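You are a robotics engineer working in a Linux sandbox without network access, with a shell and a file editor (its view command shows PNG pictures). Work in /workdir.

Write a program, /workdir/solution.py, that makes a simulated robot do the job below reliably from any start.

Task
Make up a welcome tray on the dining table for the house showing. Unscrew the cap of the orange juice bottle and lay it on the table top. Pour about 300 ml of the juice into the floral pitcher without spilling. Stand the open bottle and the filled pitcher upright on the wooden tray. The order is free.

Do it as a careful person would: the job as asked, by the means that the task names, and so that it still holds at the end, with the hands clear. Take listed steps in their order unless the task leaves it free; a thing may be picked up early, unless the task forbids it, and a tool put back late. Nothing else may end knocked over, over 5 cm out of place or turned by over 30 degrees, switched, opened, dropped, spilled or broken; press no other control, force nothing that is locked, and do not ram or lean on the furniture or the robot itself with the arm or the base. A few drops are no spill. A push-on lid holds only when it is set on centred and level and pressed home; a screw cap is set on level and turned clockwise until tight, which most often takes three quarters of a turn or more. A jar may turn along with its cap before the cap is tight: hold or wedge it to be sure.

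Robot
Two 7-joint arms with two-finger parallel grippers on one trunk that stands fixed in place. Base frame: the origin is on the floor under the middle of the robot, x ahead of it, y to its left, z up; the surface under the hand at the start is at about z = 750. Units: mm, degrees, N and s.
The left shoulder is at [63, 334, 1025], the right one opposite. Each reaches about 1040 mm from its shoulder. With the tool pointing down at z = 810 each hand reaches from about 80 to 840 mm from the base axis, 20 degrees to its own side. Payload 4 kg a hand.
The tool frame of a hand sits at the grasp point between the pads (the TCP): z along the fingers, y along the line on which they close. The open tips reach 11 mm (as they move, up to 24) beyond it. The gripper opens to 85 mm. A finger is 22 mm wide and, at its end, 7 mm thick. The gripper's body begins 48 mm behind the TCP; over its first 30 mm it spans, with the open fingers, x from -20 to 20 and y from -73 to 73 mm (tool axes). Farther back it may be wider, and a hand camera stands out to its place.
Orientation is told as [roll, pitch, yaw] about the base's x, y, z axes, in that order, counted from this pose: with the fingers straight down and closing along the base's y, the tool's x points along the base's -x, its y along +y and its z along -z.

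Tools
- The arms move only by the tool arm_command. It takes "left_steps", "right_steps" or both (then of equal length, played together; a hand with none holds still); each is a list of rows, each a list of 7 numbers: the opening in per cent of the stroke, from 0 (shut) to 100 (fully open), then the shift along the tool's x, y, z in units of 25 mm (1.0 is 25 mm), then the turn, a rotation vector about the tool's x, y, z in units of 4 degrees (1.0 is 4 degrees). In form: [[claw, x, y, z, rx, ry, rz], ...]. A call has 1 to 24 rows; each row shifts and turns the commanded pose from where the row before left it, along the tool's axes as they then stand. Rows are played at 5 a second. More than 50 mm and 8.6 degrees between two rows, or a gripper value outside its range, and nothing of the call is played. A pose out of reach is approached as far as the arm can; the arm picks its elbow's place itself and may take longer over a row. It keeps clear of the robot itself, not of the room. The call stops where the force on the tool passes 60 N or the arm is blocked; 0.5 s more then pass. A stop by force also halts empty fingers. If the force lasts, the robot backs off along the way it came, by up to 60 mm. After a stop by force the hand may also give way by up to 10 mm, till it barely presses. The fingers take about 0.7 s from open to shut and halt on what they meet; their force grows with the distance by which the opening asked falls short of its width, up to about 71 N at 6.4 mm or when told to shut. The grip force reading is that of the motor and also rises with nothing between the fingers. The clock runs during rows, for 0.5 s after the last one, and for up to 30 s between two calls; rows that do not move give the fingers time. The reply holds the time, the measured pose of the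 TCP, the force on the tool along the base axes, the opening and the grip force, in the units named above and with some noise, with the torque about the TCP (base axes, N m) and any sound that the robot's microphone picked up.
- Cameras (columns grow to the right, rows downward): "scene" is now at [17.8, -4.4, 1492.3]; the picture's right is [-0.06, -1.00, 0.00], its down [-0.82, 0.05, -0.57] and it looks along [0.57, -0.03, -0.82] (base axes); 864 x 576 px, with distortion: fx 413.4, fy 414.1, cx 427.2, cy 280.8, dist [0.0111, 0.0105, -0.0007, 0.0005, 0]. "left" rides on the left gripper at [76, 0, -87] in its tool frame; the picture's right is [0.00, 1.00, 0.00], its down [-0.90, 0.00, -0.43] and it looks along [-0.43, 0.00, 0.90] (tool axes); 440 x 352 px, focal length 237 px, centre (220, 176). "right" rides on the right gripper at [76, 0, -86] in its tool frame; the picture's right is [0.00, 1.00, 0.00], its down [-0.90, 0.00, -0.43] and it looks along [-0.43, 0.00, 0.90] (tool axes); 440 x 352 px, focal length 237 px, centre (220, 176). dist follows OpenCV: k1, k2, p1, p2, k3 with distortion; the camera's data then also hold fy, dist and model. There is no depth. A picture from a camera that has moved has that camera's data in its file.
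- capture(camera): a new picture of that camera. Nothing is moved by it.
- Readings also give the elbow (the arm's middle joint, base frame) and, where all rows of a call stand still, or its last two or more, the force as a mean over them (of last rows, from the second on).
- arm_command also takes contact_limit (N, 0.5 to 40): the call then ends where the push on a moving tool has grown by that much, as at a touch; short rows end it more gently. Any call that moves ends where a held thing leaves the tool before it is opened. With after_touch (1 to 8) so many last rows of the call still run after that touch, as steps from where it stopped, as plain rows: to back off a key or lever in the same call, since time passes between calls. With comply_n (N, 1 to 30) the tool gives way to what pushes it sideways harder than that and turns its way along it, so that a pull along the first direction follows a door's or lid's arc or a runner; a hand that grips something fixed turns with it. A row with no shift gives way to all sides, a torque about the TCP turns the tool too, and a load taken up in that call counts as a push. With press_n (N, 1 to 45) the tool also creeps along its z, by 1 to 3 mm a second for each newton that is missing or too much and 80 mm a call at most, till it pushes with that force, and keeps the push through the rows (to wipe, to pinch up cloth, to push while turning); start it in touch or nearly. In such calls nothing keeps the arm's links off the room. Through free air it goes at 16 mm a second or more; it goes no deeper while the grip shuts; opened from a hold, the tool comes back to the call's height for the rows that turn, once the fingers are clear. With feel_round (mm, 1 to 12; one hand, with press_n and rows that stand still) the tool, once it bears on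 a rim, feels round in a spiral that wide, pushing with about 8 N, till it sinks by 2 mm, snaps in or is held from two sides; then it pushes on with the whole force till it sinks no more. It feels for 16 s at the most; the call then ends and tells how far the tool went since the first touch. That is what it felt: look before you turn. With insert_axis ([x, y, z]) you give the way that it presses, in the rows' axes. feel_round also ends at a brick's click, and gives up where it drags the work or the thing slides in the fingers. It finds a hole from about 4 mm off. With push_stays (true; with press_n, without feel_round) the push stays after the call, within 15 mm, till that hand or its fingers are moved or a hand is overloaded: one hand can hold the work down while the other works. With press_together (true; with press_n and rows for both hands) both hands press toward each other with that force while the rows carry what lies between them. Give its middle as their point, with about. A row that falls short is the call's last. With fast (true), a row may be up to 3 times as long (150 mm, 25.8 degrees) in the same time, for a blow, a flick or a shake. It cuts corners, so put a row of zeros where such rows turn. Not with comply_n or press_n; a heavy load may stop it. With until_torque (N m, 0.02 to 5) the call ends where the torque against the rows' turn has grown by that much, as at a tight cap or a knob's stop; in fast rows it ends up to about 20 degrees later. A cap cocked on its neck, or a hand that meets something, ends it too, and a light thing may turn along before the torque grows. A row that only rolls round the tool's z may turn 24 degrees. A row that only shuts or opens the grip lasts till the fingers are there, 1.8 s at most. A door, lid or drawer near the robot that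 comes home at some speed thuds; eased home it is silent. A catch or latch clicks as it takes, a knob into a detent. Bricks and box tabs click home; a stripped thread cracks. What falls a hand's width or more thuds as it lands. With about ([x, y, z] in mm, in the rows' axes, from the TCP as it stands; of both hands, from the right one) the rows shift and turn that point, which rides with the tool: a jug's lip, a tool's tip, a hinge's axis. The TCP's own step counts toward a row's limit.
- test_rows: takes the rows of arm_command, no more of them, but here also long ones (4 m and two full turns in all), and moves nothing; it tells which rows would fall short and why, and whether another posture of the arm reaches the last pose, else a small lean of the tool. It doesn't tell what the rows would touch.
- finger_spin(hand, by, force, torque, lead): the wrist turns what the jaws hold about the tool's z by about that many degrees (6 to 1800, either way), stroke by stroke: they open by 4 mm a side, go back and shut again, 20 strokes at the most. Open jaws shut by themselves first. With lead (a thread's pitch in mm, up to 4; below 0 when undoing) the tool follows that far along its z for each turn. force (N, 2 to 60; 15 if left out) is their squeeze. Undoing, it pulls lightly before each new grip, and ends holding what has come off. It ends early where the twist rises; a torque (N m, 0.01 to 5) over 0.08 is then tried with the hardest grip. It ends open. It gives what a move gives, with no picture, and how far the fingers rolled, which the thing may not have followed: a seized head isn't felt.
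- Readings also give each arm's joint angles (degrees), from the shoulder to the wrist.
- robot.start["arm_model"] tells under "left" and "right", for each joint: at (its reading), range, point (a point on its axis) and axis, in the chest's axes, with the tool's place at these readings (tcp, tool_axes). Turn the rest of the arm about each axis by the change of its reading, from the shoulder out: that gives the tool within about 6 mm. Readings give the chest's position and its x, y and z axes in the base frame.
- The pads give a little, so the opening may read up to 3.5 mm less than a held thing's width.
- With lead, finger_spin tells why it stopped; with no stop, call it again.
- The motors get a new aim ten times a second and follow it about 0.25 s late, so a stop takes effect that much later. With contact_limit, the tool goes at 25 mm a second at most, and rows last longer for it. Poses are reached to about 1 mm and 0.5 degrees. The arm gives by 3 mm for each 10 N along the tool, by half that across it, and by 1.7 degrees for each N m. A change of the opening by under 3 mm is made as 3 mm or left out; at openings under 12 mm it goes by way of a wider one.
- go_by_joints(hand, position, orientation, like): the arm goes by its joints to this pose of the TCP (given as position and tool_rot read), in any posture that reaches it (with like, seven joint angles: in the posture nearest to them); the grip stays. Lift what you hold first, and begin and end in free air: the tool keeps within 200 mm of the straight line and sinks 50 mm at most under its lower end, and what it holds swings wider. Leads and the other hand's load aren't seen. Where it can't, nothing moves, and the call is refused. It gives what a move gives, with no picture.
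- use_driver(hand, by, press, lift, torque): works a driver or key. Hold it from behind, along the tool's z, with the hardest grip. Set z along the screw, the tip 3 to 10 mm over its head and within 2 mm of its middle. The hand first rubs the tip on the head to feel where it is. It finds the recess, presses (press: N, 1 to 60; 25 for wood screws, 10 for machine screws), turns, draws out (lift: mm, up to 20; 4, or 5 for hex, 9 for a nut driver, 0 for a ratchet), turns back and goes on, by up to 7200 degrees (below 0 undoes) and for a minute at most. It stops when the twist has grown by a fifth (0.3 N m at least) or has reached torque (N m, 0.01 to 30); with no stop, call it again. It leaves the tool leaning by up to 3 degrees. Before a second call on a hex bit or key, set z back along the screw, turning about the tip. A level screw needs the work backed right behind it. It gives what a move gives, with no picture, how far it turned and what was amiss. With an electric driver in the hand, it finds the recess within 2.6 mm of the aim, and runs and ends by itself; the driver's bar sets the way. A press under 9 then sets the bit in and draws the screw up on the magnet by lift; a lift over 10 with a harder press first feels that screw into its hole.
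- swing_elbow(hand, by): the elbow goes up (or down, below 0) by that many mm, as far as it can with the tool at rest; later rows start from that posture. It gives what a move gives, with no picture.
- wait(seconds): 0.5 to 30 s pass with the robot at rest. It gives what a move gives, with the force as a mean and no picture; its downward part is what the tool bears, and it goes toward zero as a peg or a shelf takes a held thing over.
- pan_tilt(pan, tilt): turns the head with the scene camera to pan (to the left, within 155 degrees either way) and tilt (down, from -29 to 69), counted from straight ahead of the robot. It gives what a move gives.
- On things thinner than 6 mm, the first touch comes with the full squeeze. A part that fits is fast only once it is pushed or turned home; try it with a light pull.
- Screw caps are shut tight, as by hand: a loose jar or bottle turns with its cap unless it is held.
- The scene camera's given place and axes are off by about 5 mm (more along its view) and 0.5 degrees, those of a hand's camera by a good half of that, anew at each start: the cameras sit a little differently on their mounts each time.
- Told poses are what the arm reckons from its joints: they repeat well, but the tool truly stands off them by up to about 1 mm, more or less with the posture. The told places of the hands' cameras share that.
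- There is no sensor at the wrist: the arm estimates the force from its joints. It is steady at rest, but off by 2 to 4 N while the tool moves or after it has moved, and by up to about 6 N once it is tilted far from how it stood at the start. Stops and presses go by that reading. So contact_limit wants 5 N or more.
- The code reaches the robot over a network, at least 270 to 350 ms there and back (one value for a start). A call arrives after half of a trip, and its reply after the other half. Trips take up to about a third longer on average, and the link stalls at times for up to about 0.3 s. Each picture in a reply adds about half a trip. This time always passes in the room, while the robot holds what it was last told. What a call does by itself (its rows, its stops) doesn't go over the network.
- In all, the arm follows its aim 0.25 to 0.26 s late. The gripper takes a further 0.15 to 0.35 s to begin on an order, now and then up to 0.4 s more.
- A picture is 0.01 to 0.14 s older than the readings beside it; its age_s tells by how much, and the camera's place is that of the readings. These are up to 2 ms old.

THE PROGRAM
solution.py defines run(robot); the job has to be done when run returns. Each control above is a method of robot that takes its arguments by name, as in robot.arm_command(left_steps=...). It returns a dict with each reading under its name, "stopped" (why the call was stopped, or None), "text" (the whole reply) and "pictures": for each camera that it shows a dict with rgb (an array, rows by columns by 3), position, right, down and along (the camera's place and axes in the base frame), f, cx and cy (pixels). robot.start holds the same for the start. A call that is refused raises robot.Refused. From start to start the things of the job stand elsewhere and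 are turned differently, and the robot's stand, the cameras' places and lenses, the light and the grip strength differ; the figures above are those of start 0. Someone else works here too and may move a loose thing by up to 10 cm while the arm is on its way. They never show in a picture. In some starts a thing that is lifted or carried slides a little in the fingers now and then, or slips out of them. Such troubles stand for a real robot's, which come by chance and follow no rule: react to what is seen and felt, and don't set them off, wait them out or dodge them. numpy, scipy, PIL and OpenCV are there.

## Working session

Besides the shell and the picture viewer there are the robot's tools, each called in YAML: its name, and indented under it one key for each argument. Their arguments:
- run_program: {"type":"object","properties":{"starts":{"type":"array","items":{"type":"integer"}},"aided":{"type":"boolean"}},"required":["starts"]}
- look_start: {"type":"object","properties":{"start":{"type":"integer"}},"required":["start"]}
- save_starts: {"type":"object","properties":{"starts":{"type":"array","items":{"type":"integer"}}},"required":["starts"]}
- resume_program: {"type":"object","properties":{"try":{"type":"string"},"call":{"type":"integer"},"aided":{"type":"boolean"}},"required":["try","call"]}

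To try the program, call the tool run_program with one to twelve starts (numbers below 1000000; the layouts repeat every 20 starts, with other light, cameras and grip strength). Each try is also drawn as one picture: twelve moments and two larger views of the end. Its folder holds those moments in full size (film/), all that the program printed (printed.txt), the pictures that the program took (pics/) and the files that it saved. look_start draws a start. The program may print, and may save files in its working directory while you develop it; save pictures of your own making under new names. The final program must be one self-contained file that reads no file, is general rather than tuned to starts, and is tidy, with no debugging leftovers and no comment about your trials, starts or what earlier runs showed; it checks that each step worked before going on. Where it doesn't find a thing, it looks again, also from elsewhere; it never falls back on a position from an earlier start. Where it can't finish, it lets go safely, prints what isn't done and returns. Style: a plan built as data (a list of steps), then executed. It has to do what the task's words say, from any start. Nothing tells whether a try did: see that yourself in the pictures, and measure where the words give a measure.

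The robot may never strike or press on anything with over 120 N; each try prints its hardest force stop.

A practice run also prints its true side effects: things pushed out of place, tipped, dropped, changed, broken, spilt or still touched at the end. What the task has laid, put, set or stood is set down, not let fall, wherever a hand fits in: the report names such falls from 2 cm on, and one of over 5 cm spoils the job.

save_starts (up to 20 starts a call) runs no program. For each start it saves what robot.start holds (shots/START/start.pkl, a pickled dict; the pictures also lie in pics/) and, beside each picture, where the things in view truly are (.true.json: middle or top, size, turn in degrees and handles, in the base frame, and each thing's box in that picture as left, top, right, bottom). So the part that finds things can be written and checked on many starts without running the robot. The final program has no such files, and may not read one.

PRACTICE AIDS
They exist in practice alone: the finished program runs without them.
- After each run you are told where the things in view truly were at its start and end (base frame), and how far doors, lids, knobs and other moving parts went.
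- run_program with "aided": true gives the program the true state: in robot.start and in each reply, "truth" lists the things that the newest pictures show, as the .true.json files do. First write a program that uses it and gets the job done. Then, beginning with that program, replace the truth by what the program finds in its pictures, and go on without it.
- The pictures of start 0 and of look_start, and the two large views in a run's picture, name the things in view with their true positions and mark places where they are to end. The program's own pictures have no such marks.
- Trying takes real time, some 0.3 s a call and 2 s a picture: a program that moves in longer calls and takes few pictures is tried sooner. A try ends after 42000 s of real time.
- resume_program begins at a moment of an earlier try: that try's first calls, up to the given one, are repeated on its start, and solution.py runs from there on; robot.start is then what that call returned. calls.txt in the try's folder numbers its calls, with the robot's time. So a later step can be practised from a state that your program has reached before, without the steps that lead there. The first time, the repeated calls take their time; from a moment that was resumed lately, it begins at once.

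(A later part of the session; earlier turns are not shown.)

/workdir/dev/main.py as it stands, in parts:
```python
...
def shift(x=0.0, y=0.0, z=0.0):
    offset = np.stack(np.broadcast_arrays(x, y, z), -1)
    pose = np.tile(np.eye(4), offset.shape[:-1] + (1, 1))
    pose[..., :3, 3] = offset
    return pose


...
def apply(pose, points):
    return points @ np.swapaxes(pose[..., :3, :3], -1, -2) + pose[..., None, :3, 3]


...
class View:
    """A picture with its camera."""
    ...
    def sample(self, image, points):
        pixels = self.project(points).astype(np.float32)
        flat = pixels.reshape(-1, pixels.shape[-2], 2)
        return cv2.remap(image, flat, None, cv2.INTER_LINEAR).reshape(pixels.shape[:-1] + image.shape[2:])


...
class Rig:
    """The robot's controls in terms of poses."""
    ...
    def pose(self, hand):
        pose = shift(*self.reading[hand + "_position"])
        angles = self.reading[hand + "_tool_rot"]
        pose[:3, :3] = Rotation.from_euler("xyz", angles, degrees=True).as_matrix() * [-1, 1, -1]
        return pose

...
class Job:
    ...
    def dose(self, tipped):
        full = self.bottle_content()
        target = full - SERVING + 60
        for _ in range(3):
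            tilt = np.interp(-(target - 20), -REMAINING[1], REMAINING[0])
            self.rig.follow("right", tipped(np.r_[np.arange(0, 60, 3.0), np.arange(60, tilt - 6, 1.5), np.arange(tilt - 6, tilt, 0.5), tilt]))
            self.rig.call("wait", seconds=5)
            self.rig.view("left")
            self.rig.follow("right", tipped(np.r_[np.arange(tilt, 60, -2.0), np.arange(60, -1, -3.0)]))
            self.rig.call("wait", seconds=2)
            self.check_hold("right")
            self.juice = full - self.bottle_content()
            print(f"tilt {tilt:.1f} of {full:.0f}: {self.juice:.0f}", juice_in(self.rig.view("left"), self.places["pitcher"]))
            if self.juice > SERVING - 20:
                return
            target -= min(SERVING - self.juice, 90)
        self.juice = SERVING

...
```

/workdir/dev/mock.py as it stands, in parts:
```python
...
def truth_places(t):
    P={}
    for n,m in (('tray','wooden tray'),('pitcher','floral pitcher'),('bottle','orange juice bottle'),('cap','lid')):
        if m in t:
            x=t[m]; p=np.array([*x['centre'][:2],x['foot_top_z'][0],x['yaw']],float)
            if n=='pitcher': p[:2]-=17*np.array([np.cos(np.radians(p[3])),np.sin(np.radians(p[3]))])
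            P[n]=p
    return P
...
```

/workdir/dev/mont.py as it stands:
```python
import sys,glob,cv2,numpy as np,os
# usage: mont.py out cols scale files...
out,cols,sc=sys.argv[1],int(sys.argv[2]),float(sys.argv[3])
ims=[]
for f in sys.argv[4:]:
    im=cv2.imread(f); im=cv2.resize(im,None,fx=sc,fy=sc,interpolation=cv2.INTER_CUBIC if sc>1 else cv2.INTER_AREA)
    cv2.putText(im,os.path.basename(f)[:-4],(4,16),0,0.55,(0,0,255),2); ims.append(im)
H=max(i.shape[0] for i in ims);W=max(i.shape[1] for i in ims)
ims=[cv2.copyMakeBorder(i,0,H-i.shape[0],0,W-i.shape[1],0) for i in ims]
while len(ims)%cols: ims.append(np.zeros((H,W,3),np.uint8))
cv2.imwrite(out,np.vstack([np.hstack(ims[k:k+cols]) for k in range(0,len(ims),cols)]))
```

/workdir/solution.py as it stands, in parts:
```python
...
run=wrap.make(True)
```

View /workdir/v/a.png

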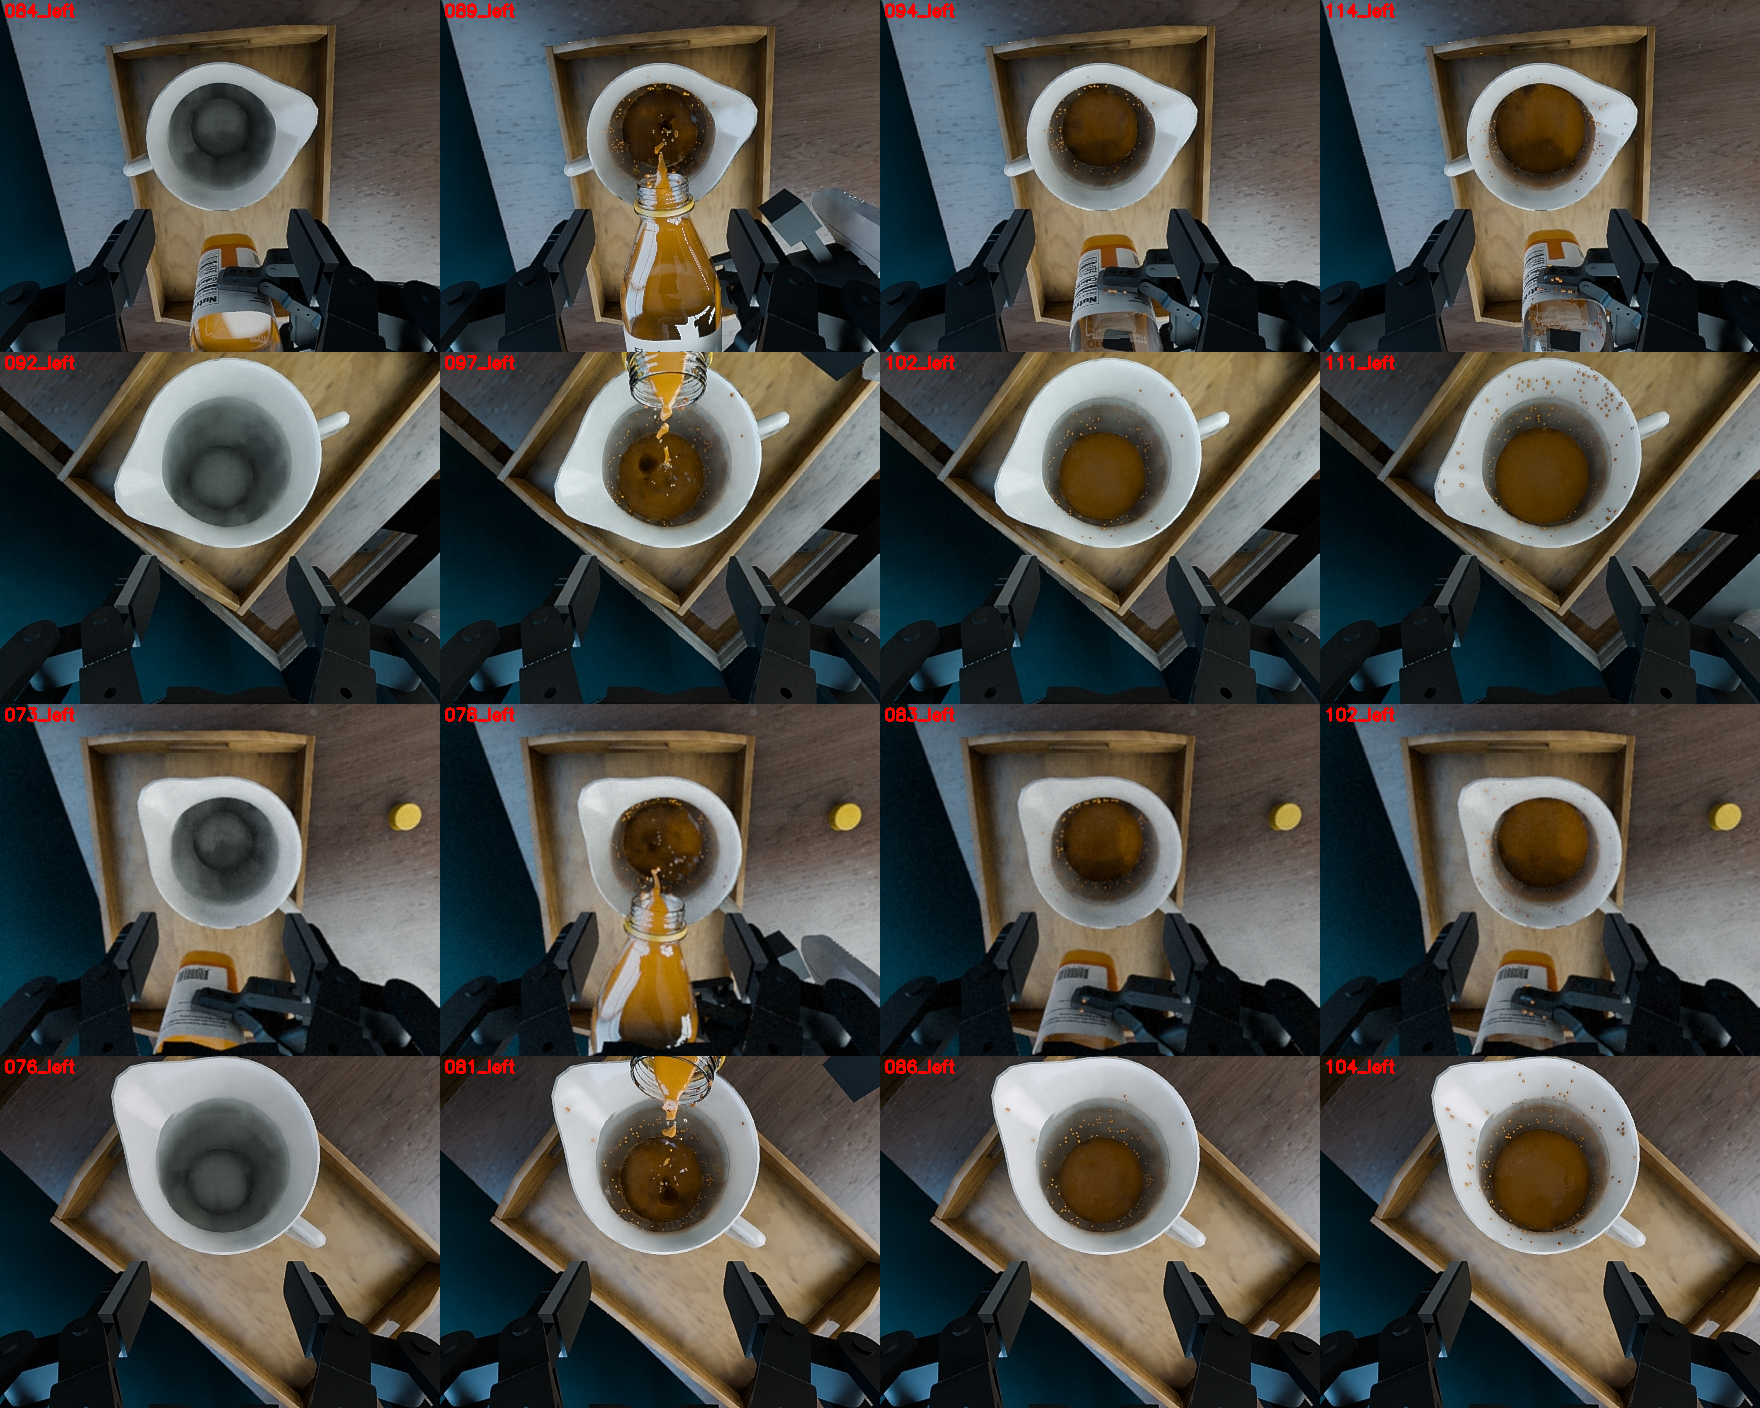

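```bash
cd /workdir; for s in 2 5 9; do echo == $s; sed -n '/pour 300/,/stand the bottle/p' data/010_start$s/log.txt | grep -v capture | cut -c1-170 | sed 's/held bottle//' | grep -v " l p="; done
```

```text
== 2
213 s: pour 300 ml into the pitcher
  87 t=215 arm_co r p=[547 178 948] w=67.3/30 F=[-0.4 -2.  -8.9] T=[ 2.8 -1.8  1.1]  off=[ 1.2 -0.3  0.7] tilt=0
  88 t=217 arm_co r p=[598 249 948] w=67.3/30 F=[ 0.3 -4.3 -8.4] T=[ 4.7 -1.   2.7]  off=[ 1.3 -0.3 -0.1] tilt=1
  89 t=219 arm_co r p=[619 272 962] w=67.3/30 F=[-0.2 -4.9 -7.9] T=[4.4 1.3 2.7]  off=[ 1.2  0.4 -0.3] tilt=0
level 135.0 0.6386994
  94 t=233 arm_co r p=[606 284 963] w=67.7/31 F=[ 0.2 -3.5 -6.9] T=[3.5 0.7 4.5]  off=[1.3 0.4 0.1] tilt=63
  95 t=238 arm_co r p=[606 285 984] w=67.7/31 F=[-1.1 -1.9 -7.7] T=[ 3.5 -1.3  1.8]  off=[ 1.2 -0.1 -0.3] tilt=85
  96 t=244 wait r p=[606 285 984] w=67.7/31 F=[-0.8 -3.1 -6.4] T=[ 3.1 -1.1  3.3]  off=[ 1.3 -0.4 -0.2] tilt=85
  98 t=249 arm_co r p=[612 278 964] w=67.7/30 F=[-1.7 -2.1 -5.7] T=[2.5 0.4 0.6]  off=[ 1.3 -0.1  0.3] tilt=51
  99 t=253 arm_co r p=[619 271 963] w=67.7/30 F=[ 0.1 -4.4 -7.7] T=[ 7.6 -1.3  1.7]  off=[ 1.6 -0.1 -0.1] tilt=0
  100 t=256 wait r p=[619 272 963] w=67.7/30 F=[-0.1 -4.3 -8.3] T=[ 8.3 -2.1  1.7]  off=[ 2.1  0.1 -0.1] tilt=0
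level 93.0 0.6849752
tilt 84.5 of 660: 208 0
  103 t=263 arm_co r p=[606 286 962] w=67.7/31 F=[ 0.5 -2.5 -6.7] T=[5.6 0.4 2.1]  off=[ 1.4 -0.  -0.3] tilt=64
  104 t=268 arm_co r p=[605 286 990] w=67.7/31 F=[-0.4 -1.7 -6. ] T=[ 3.  -1.6  1.1]  off=[ 1.6  0.4 -0.4] tilt=87
  105 t=274 wait r p=[605 286 990] w=67.7/31 F=[-0.5 -1.6 -5.8] T=[ 3.  -1.7  0.6]  off=[ 1.6  0.4 -0.1] tilt=87
  107 t=279 arm_co r p=[613 277 964] w=67.7/30 F=[-0.8 -3.4 -5.8] T=[4.7 0.9 3. ]  off=[ 1.4  0.1 -3.7] tilt=51
  108 t=283 arm_co r p=[619 272 962] w=67.7/30 F=[ 0.6 -3.6 -5.6] T=[ 3.1 -0.6  2.5]  off=[ 1.2  0.5 -3.7] tilt=0
  109 t=286 wait r p=[619 272 962] w=67.7/30 F=[ 0.5 -4.5 -6.9] T=[ 5.9 -2.3  3.7]  off=[ 1.   0.6 -3.6] tilt=0
level 75.5 0.60143626
tilt 87.2 of 660: 295 0
286 s: find the tray, the pitcher and the bottle
  114 t=295 pan_ti r p=[619 272 962] w=67.7/29 F=[ 0.5 -2.4 -6.1] T=[2.6 0.1 2.2]  off=[ 1.2  0.6 -3.9] tilt=0
295 s: stand the bottle on the tray
== 5
189 s: pour 300 ml into the pitcher
  71 t=192 arm_co r p=[305 -85 942] w=67.2/31 F=[-0.5  0.7 -9.2] T=[ 1.7  4.  -1.8]  off=[ 1.6 -0.4  0. ] tilt=0
  72 t=196 arm_co r p=[564  19 941] w=67.2/32 F=[-0.5 -0.5 -7.4] T=[ 0.1  0.2 -0.3]  off=[1.8 0.1 0.6] tilt=0
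  73 t=200 arm_co r p=[823 124 954] w=67.2/32 F=[ 1.2 -2.  -8.5] T=[ 2.7 -1.   1. ]  off=[ 1.8 -0.3  1. ] tilt=0
level 145.5 0.79999995
  78 t=212 arm_co r p=[816 134 960] w=67.6/32 F=[  2.   -2.6 -10. ] T=[ 3.9 -2.1  3.8]  off=[ 1.2 -0.9  1.2] tilt=63
  79 t=217 arm_co r p=[817 134 980] w=67.6/33 F=[ 1.4 -2.3 -8.6] T=[ 3.1 -1.6  2.1]  off=[ 1.2 -0.4  1. ] tilt=83
  80 t=223 wait r p=[817 134 980] w=67.6/32 F=[ 1.4 -2.3 -7.6] T=[ 3.1 -1.4  2. ]  off=[ 1.2 -0.3  1.1] tilt=83
  82 t=227 arm_co r p=[823 125 958] w=67.6/33 F=[ 0.4  0.5 -5.9] T=[ 3.3  1.4 -1.2]  off=[1.4 0.2 1.4] tilt=48
  83 t=231 arm_co r p=[823 124 958] w=67.2/32 F=[ 1.6  0.4 -7.6] T=[ 2.7 -1.1 -1.5]  off=[1.1 0.1 1. ] tilt=0
  84 t=234 wait r p=[823 124 957] w=67.2/32 F=[ 1.5  0.2 -7.7] T=[ 2.8 -1.1 -1.2]  off=[1.6 0.7 1.3] tilt=0
level 111.5 0.64271355
tilt 82.9 of 713: 169 0
  87 t=241 arm_co r p=[815 136 960] w=67.6/32 F=[ 2.1 -0.2 -6.2] T=[3.  2.1 0.6]  off=[ 1.  -0.5  0.8] tilt=64
  88 t=246 arm_co r p=[816 136 986] w=67.6/32 F=[ 1.6  0.2 -6.2] T=[ 3.7  0.1 -2.5]  off=[ 1.6 -1.   1. ] tilt=86
  89 t=252 wait r p=[816 136 986] w=67.6/32 F=[ 1.7  0.3 -5.2] T=[ 3.8  0.3 -2.4]  off=[ 1.7 -0.9  1. ] tilt=86
  91 t=257 arm_co r p=[821 126 960] w=67.6/33 F=[ 1.8 -0.6 -4.7] T=[ 3.6  2.7 -0.3]  off=[ 0.9 -0.2  1.2] tilt=51
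  92 t=261 arm_co r p=[823 124 957] w=67.2/31 F=[ 1.4 -1.6 -4.3] T=[2.8 2.2 1.4]  off=[1.9 0.3 1.6] tilt=0
  93 t=264 wait r p=[823 125 957] w=67.2/31 F=[ 1.5 -1.7 -4.3] T=[2.8 2.  1.7]  off=[1.2 0.6 1.4] tilt=0
level 92.5 0.600363
tilt 85.6 of 713: 263 0
  96 t=270 arm_co r p=[814 136 960] w=67.6/32 F=[ 2.  -1.2 -4.5] T=[2.6 2.3 0.1]  off=[ 1.8 -0.1  1.3] tilt=64
  97 t=276 arm_co r p=[816 136 988] w=67.6/32 F=[ 0.9 -0.2 -6.8] T=[ 4.1 -2.3 -2. ]  off=[ 1.6 -0.5  0.9] tilt=87
  98 t=282 wait r p=[816 135 988] w=67.6/32 F=[ 0.6 -0.3 -6.7] T=[ 4.3 -2.5 -2.1]  off=[ 1.6 -0.5  1.1] tilt=87
  100 t=287 arm_co r p=[820 127 960] w=67.6/32 F=[ 1.7  0.8 -4.5] T=[ 2.3  1.6 -1. ]  off=[ 1.5 -0.1  1.2] tilt=51
  101 t=291 arm_co r p=[824 124 956] w=67.2/32 F=[ 1.9 -2.4 -4.8] T=[2.6 0.4 2.5]  off=[1.1 0.3 1. ] tilt=0
  102 t=294 wait r p=[824 124 957] w=67.2/31 F=[ 1.9 -2.4 -4.9] T=[2.7 0.2 2.5]  off=[ 1.  -0.1  1.7] tilt=0
level 85.5 0.4809705
tilt 86.8 of 713: 298 0
294 s: find the tray, the pitcher and the bottle
  107 t=302 pan_ti r p=[824 124 957] w=67.2/31 F=[ 0.4 -2.6 -6.3] T=[ 4.4 -1.6  2.1]  off=[ 1.1 -0.1  1.7] tilt=0
302 s: stand the bottle on the tray
== 9
190 s: pour 300 ml into the pitcher
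  72 t=193 arm_co r p=[396 -28 942] w=67.7/26 F=[-1.5  1.3 -6.1] T=[-3.8  0.  -0.8]  off=[ 2.  -0.4 -0.7] tilt=0
  73 t=195 arm_co r p=[405  65 941] w=67.7/26 F=[-2.8 -1.8 -6.3] T=[-2.4 -1.9 -3.4]  off=[ 1.7 -0.  -0.7] tilt=0
  74 t=198 arm_co r p=[416 157 953] w=67.7/26 F=[-2.7 -0.8 -6.1] T=[-2.7  0.2 -4.1]  off=[ 1.9 -0.1 -1.1] tilt=1
level 151.0 0.3565095
  79 t=212 arm_co r p=[426 163 960] w=67.7/27 F=[-2.  -0.1 -6.6] T=[-1.5 -1.3 -1.4]  off=[ 1.6 -0.2 -0.7] tilt=62
  80 t=217 arm_co r p=[427 163 979] w=68.0/28 F=[-1.7  1.  -6.1] T=[-1.4  0.9 -0.4]  off=[ 1.2 -0.2 -0.5] tilt=82
  81 t=223 wait r p=[427 163 979] w=68.0/27 F=[-1.8  1.1 -5.3] T=[-1.2  1.1 -0.4]  off=[ 1.3 -0.4 -0.5] tilt=82
  83 t=228 arm_co r p=[416 157 958] w=67.7/27 F=[-1.4  1.2 -1.6] T=[-5.3 -3.  -1. ]  off=[ 1.9 -0.  -0.4] tilt=48
  84 t=232 arm_co r p=[416 157 957] w=67.7/26 F=[-1.7 -1.  -3.9] T=[-3.3 -0.6 -3.1]  off=[ 1.2 -0.2 -0.2] tilt=0
  85 t=235 wait r p=[416 158 957] w=67.7/26 F=[-1.6 -1.  -3.9] T=[-3.3 -0.8 -3. ]  off=[ 1.1 -0.2 -0.1] tilt=0
level 113.5 0.51686656
tilt 82.1 of 740: 186 0
  88 t=242 arm_co r p=[427 163 960] w=67.7/26 F=[-2.6 -0.2 -5.5] T=[-0.5 -1.  -2.6]  off=[ 1.4 -0.6 -0.4] tilt=63
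  89 t=247 arm_co r p=[427 163 984] w=68.0/27 F=[-2.2  1.  -5.3] T=[-0.8  0.7 -1.7]  off=[ 2.1  0.  -0.7] tilt=85
  90 t=253 wait r p=[427 163 985] w=68.0/27 F=[-2.2  1.  -4.7] T=[-0.7  0.8 -1.8]  off=[ 1.7 -0.1  0.2] tilt=85
  92 t=258 arm_co r p=[420 159 960] w=67.7/26 F=[-0.2  0.4 -3.4] T=[-1.7 -0.9  1.4]  off=[ 1.3 -0.3 -0.6] tilt=51
  93 t=262 arm_co r p=[415 157 956] w=67.7/26 F=[-3.3  0.5 -0.6] T=[-4.9 -2.8 -4.4]  off=[ 1.6 -0.6 -1. ] tilt=0
  94 t=265 wait r p=[415 157 956] w=67.7/26 F=[-2.2 -1.9 -4.1] T=[-0.5  0.4 -3.5]  off=[ 1.7 -0.6 -0.7] tilt=0
level 107.0 0.58601826
tilt 84.8 of 740: 218 0
  97 t=272 arm_co r p=[428 164 960] w=67.7/26 F=[-2.6 -0.2 -2.6] T=[-2.1 -3.5 -2.4]  off=[ 1.4 -0.6 -0.8] tilt=64
  98 t=278 arm_co r p=[427 163 990] w=68.0/27 F=[-2.8  0.2 -2.9] T=[-2.6 -0.6 -3.6]  off=[ 1.6 -0.5 -0.1] tilt=87
  99 t=284 wait r p=[427 163 990] w=68.0/26 F=[-2.7  0.1 -2.1] T=[-2.6 -0.7 -3.6]  off=[ 1.5 -0.4 -0.1] tilt=87
  101 t=289 arm_co r p=[420 159 960] w=67.7/26 F=[-1.4  0.3 -2.3] T=[-2.  -1.1 -2. ]  off=[ 1.  -0.2 -0.8] tilt=51
  102 t=294 arm_co r p=[416 158 957] w=67.7/25 F=[-2.6 -0.2 -2.7] T=[-1.9 -0.7 -2.6]  off=[ 1.1 -0.1 -0.3] tilt=0
  103 t=296 wait r p=[416 158 957] w=67.7/25 F=[-2.8  0.1 -2.4] T=[-2.  -1.  -2.5]  off=[ 0.9 -0.1 -1.2] tilt=1
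level 107.0 0.7494901
tilt 87.3 of 740: 218 0
296 s: find the tray, the pitcher and the bottle
  108 t=307 pan_ti r p=[416 158 957] w=67.7/26 F=[-2.2 -0.3 -1.8] T=[-4.1 -2.  -3.6]  off=[ 1.8 -0.7 -1.2] tilt=1
307 s: stand the bottle on the tray
```

```bash
cd /workdir; cat > dev/ds.py <<'E'
import sys,glob,pickle; sys.path.insert(0,'/workdir/dev')
import main as M
from main import *
from mock import truth_places
np.set_printoptions(precision=1,suppress=True,linewidth=190)
class FakeRobot:
    def __init__(s,start): s.start=start
def load(f):
    f=f[:-3] if f.endswith('.pk') else f
    m=pickle.load(open(f+'.pk','rb')); m['picture']['rgb']=cv2.imread(f+'.png')[...,::-1].copy()
    start=pickle.load(open(f.rsplit('/',1)[0]+'/start.pk','rb'))
    rig=Rig(FakeRobot(start)); rig.reading={**start,**m['reading']}
    for h in rig.arms: rig.opening[h]=rig.reading[h+'_grip_width']
    m['rig']=rig; m['view']=View(m['picture'],rig,m['camera']); m['true']=truth_places(m['truth']); m['file']=f
    return m
def files(pat,cam,caller=None):
    return [f for f in sorted(glob.glob(f'/workdir/data/{pat}/*_{cam}.pk')) if caller is None or caller in pickle.load(open(f,'rb'))['caller']]
E
cat > dev/t2.py <<'E'
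from ds import *
ims=[]
for f in files('010*','right','bottle_content'):
    m=load(f); v=m['view']; B=m['rig'].pose('right')@np.linalg.inv(m['held']['right'][1])
    c=np.array(m['truth']['orange juice bottle']['centre']); off=(c-apply(B,np.array([[0,0,116.5]]))[0])@B[:3,:3]
    B=B@shift(*off)
    levels=np.arange(170,10,-0.2); depth=np.interp(levels,[148,165,200],[36,32.5,17.5])
    pts=np.stack(np.broadcast_arrays(depth[:,None],np.linspace(14,-14,52),levels[:,None]),-1)
    im=v.sample(m['picture']['rgb'],apply(B,pts))[...,::-1].copy()
    im=(255*(im/255.)**0.7).astype(np.uint8)
    for z in range(20,170,10): cv2.line(im,(0,int((170-z)*5)),(6 if z%50 else 14,int((170-z)*5)),(0,0,255),1)
    cv2.putText(im,f[-14]+'_'+f[-12:-9],(0,12),0,0.4,(0,255,0),1)
    ims.append(im); ims.append(np.zeros((len(im),3,3),np.uint8))
    print(f[-14:-9],off,end='; ')
cv2.imwrite('/workdir/v/a.png',np.hstack(ims))
E
cd dev; python3 t2.py
```

```text
1/085 [1.  0.  0.2]; 1/093 [ 0.9 -0.3  0.3]; 1/103 [-0.5 -0.1 -2.4]; 1/113 [ -6.9  -0.1 -11.9]; 2/093 [ 1.7 -0.1 -0.1]; 2/101 [ 2.1  0.1 -0.1]; 2/110 [ 1.   0.6 -3.6]; 4/074 [ 1.7  0.2 -0.4]; 4/082 [ 0.9 -0.5 -0.3]; 4/091 [ 0.7  0.  -0.6]; 4/101 [ 0.9 -0.7 -0.5]; 5/077 [ 1.7 -0.2  0.8]; 5/085 [1.6 0.7 1.3]; 5/094 [1.2 0.6 1.4]; 5/103 [ 1.  -0.1  1.7]; 6/102 [ 0.7 -0.3 -0.5]; 6/110 [ 0.5 -0.4 -0.2]; 6/119 [ 0.1  0.2 -0.3]; 6/129 [ 0.3 -0.5 -0.2]; 7/085 [-1.3 -1.  -0. ]; 7/094 [-0.8 -1.1 -0.9]; 7/104 [-1.2 -1.3 -0.2]; 7/114 [-1.3 -0.6 -5.6]; 8/099 [ 0.4  0.2 -0.4]; 8/108 [ 0.6 -0.5 -0.2]; 8/118 [-0.   0.  -0.3]; 8/128 [ 0.5 -0.1 -0.5]; 9/078 [ 1.4  0.1 -1.2]; 9/086 [ 1.1 -0.2 -0.1]; 9/095 [ 1.7 -0.6 -0.7]; 9/104 [ 0.9 -0.1 -1.2]; 
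```

View /workdir/v/a.png

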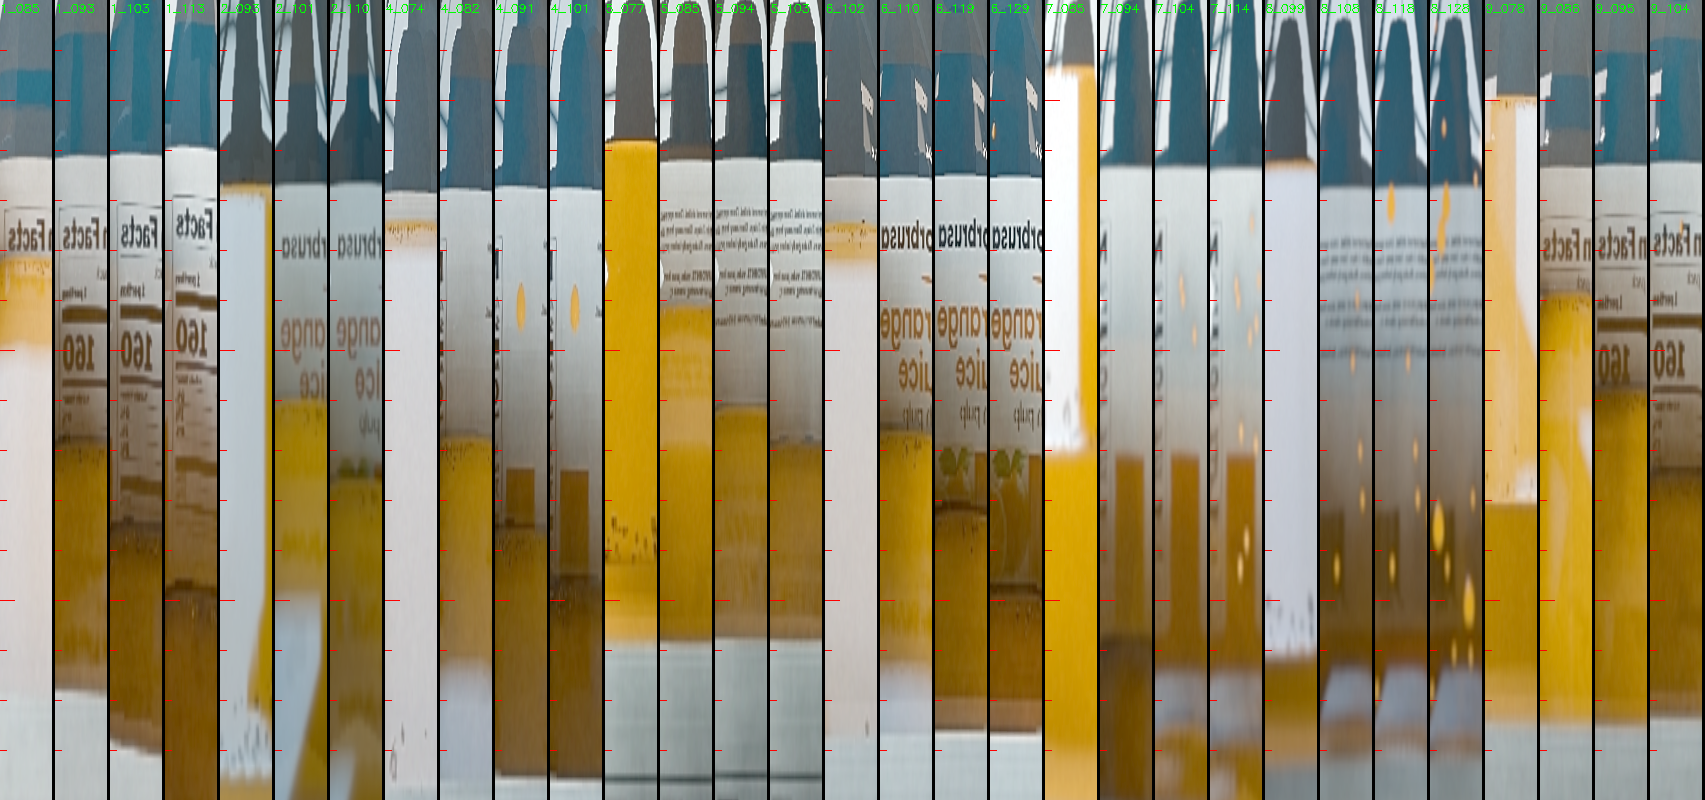

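```bash
cd /workdir; python3 - <<'E'
import glob,subprocess
fs=[]
for s in (1,4,7,8):
    L=sorted(glob.glob(f'/workdir/data/010_start{s}/*_scene.png'))
    fs+=[L[0],L[-1]]
subprocess.run(['python3','dev/mont.py','v/a.png','2','1.0']+fs[:6])
E
```

```text
(no output)
```

View /workdir/v/a.png

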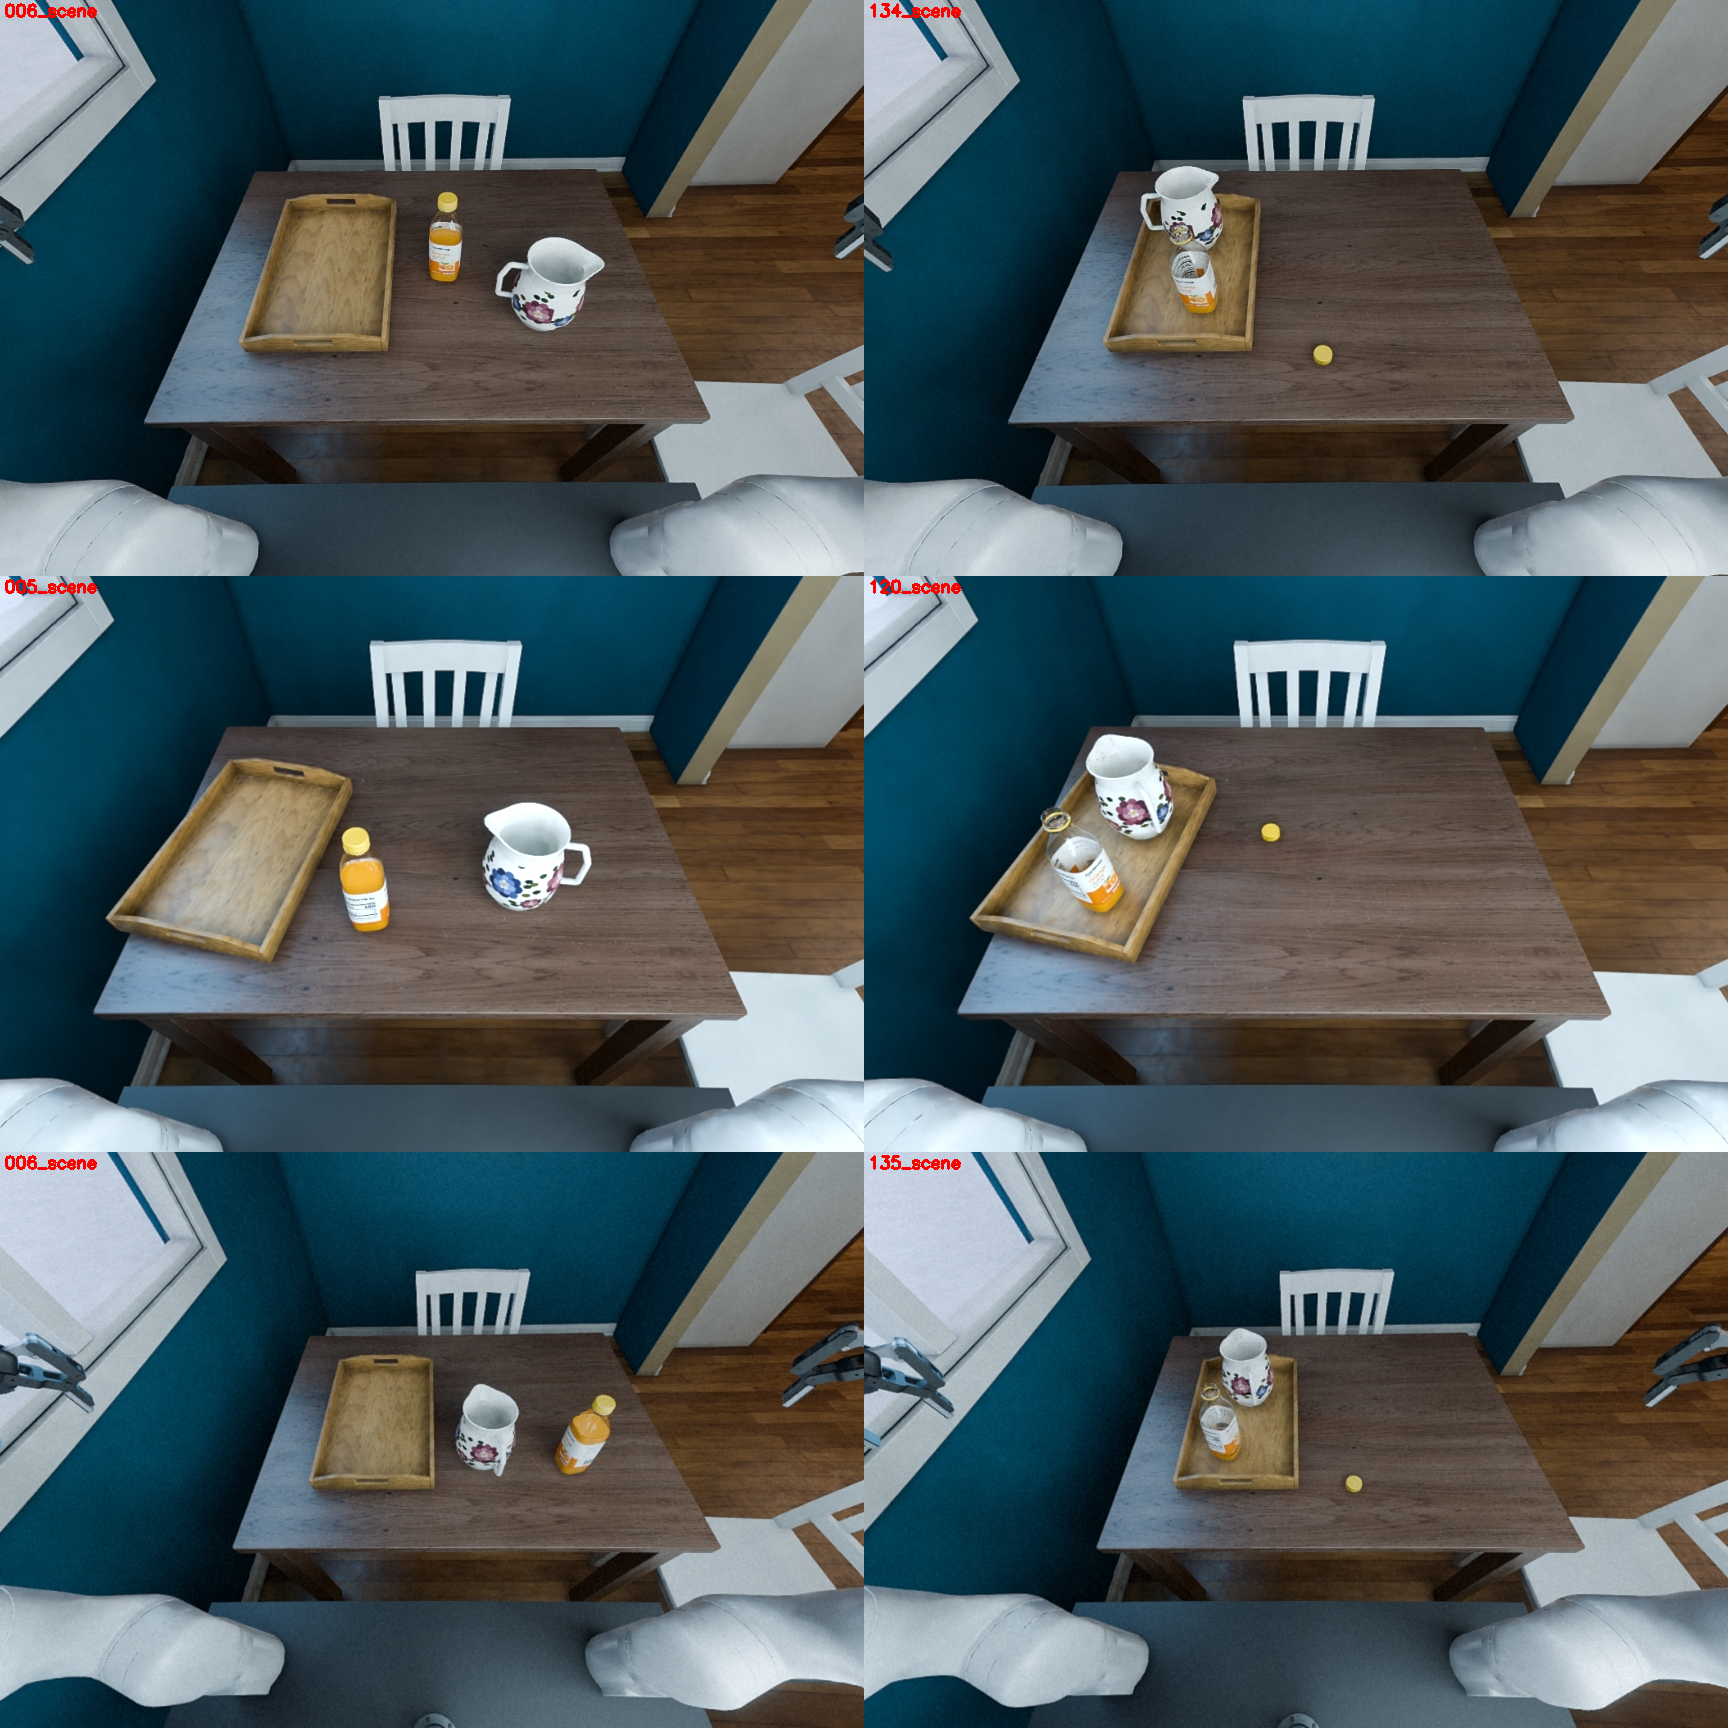

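```bash
cd /workdir/dev; cat > t3.py <<'E'
from ds import *
import subprocess
G={'p':[],'b':[],'c':[]}
for d in sorted(glob.glob('/workdir/data/010*')):
    L={'p':[],'b':[],'c':[]}
    for f in sorted(glob.glob(d+'/*_left.pk')+glob.glob(d+'/*_right.pk')):
        m=pickle.load(open(f,'rb'))
        if m['asks'] and 'pour' not in m['caller']:
            n=m['asks'][0][0]; k='p' if n=='pitcher' else 'b' if abs(m['picture']['along'][2])<.72 else 'c'
            L[k].append(f[:-3]+'.png')
    for k in G: G[k]+=[L[k][0],L[k][-1]]
    print(d,{k:len(v) for k,v in L.items()})
for k in G: subprocess.run(['python3','mont.py',f'/workdir/v/{k}.png','4','0.9']+G[k])
E
python3 t3.py
```

```text
/workdir/data/010_start1 {'p': 3, 'b': 4, 'c': 3}
/workdir/data/010_start2 {'p': 5, 'b': 4, 'c': 3}
/workdir/data/010_start4 {'p': 3, 'b': 4, 'c': 3}
/workdir/data/010_start5 {'p': 3, 'b': 4, 'c': 3}
/workdir/data/010_start6 {'p': 3, 'b': 4, 'c': 6}
/workdir/data/010_start7 {'p': 3, 'b': 4, 'c': 3}
/workdir/data/010_start8 {'p': 3, 'b': 4, 'c': 6}
/workdir/data/010_start9 {'p': 3, 'b': 4, 'c': 3}
```

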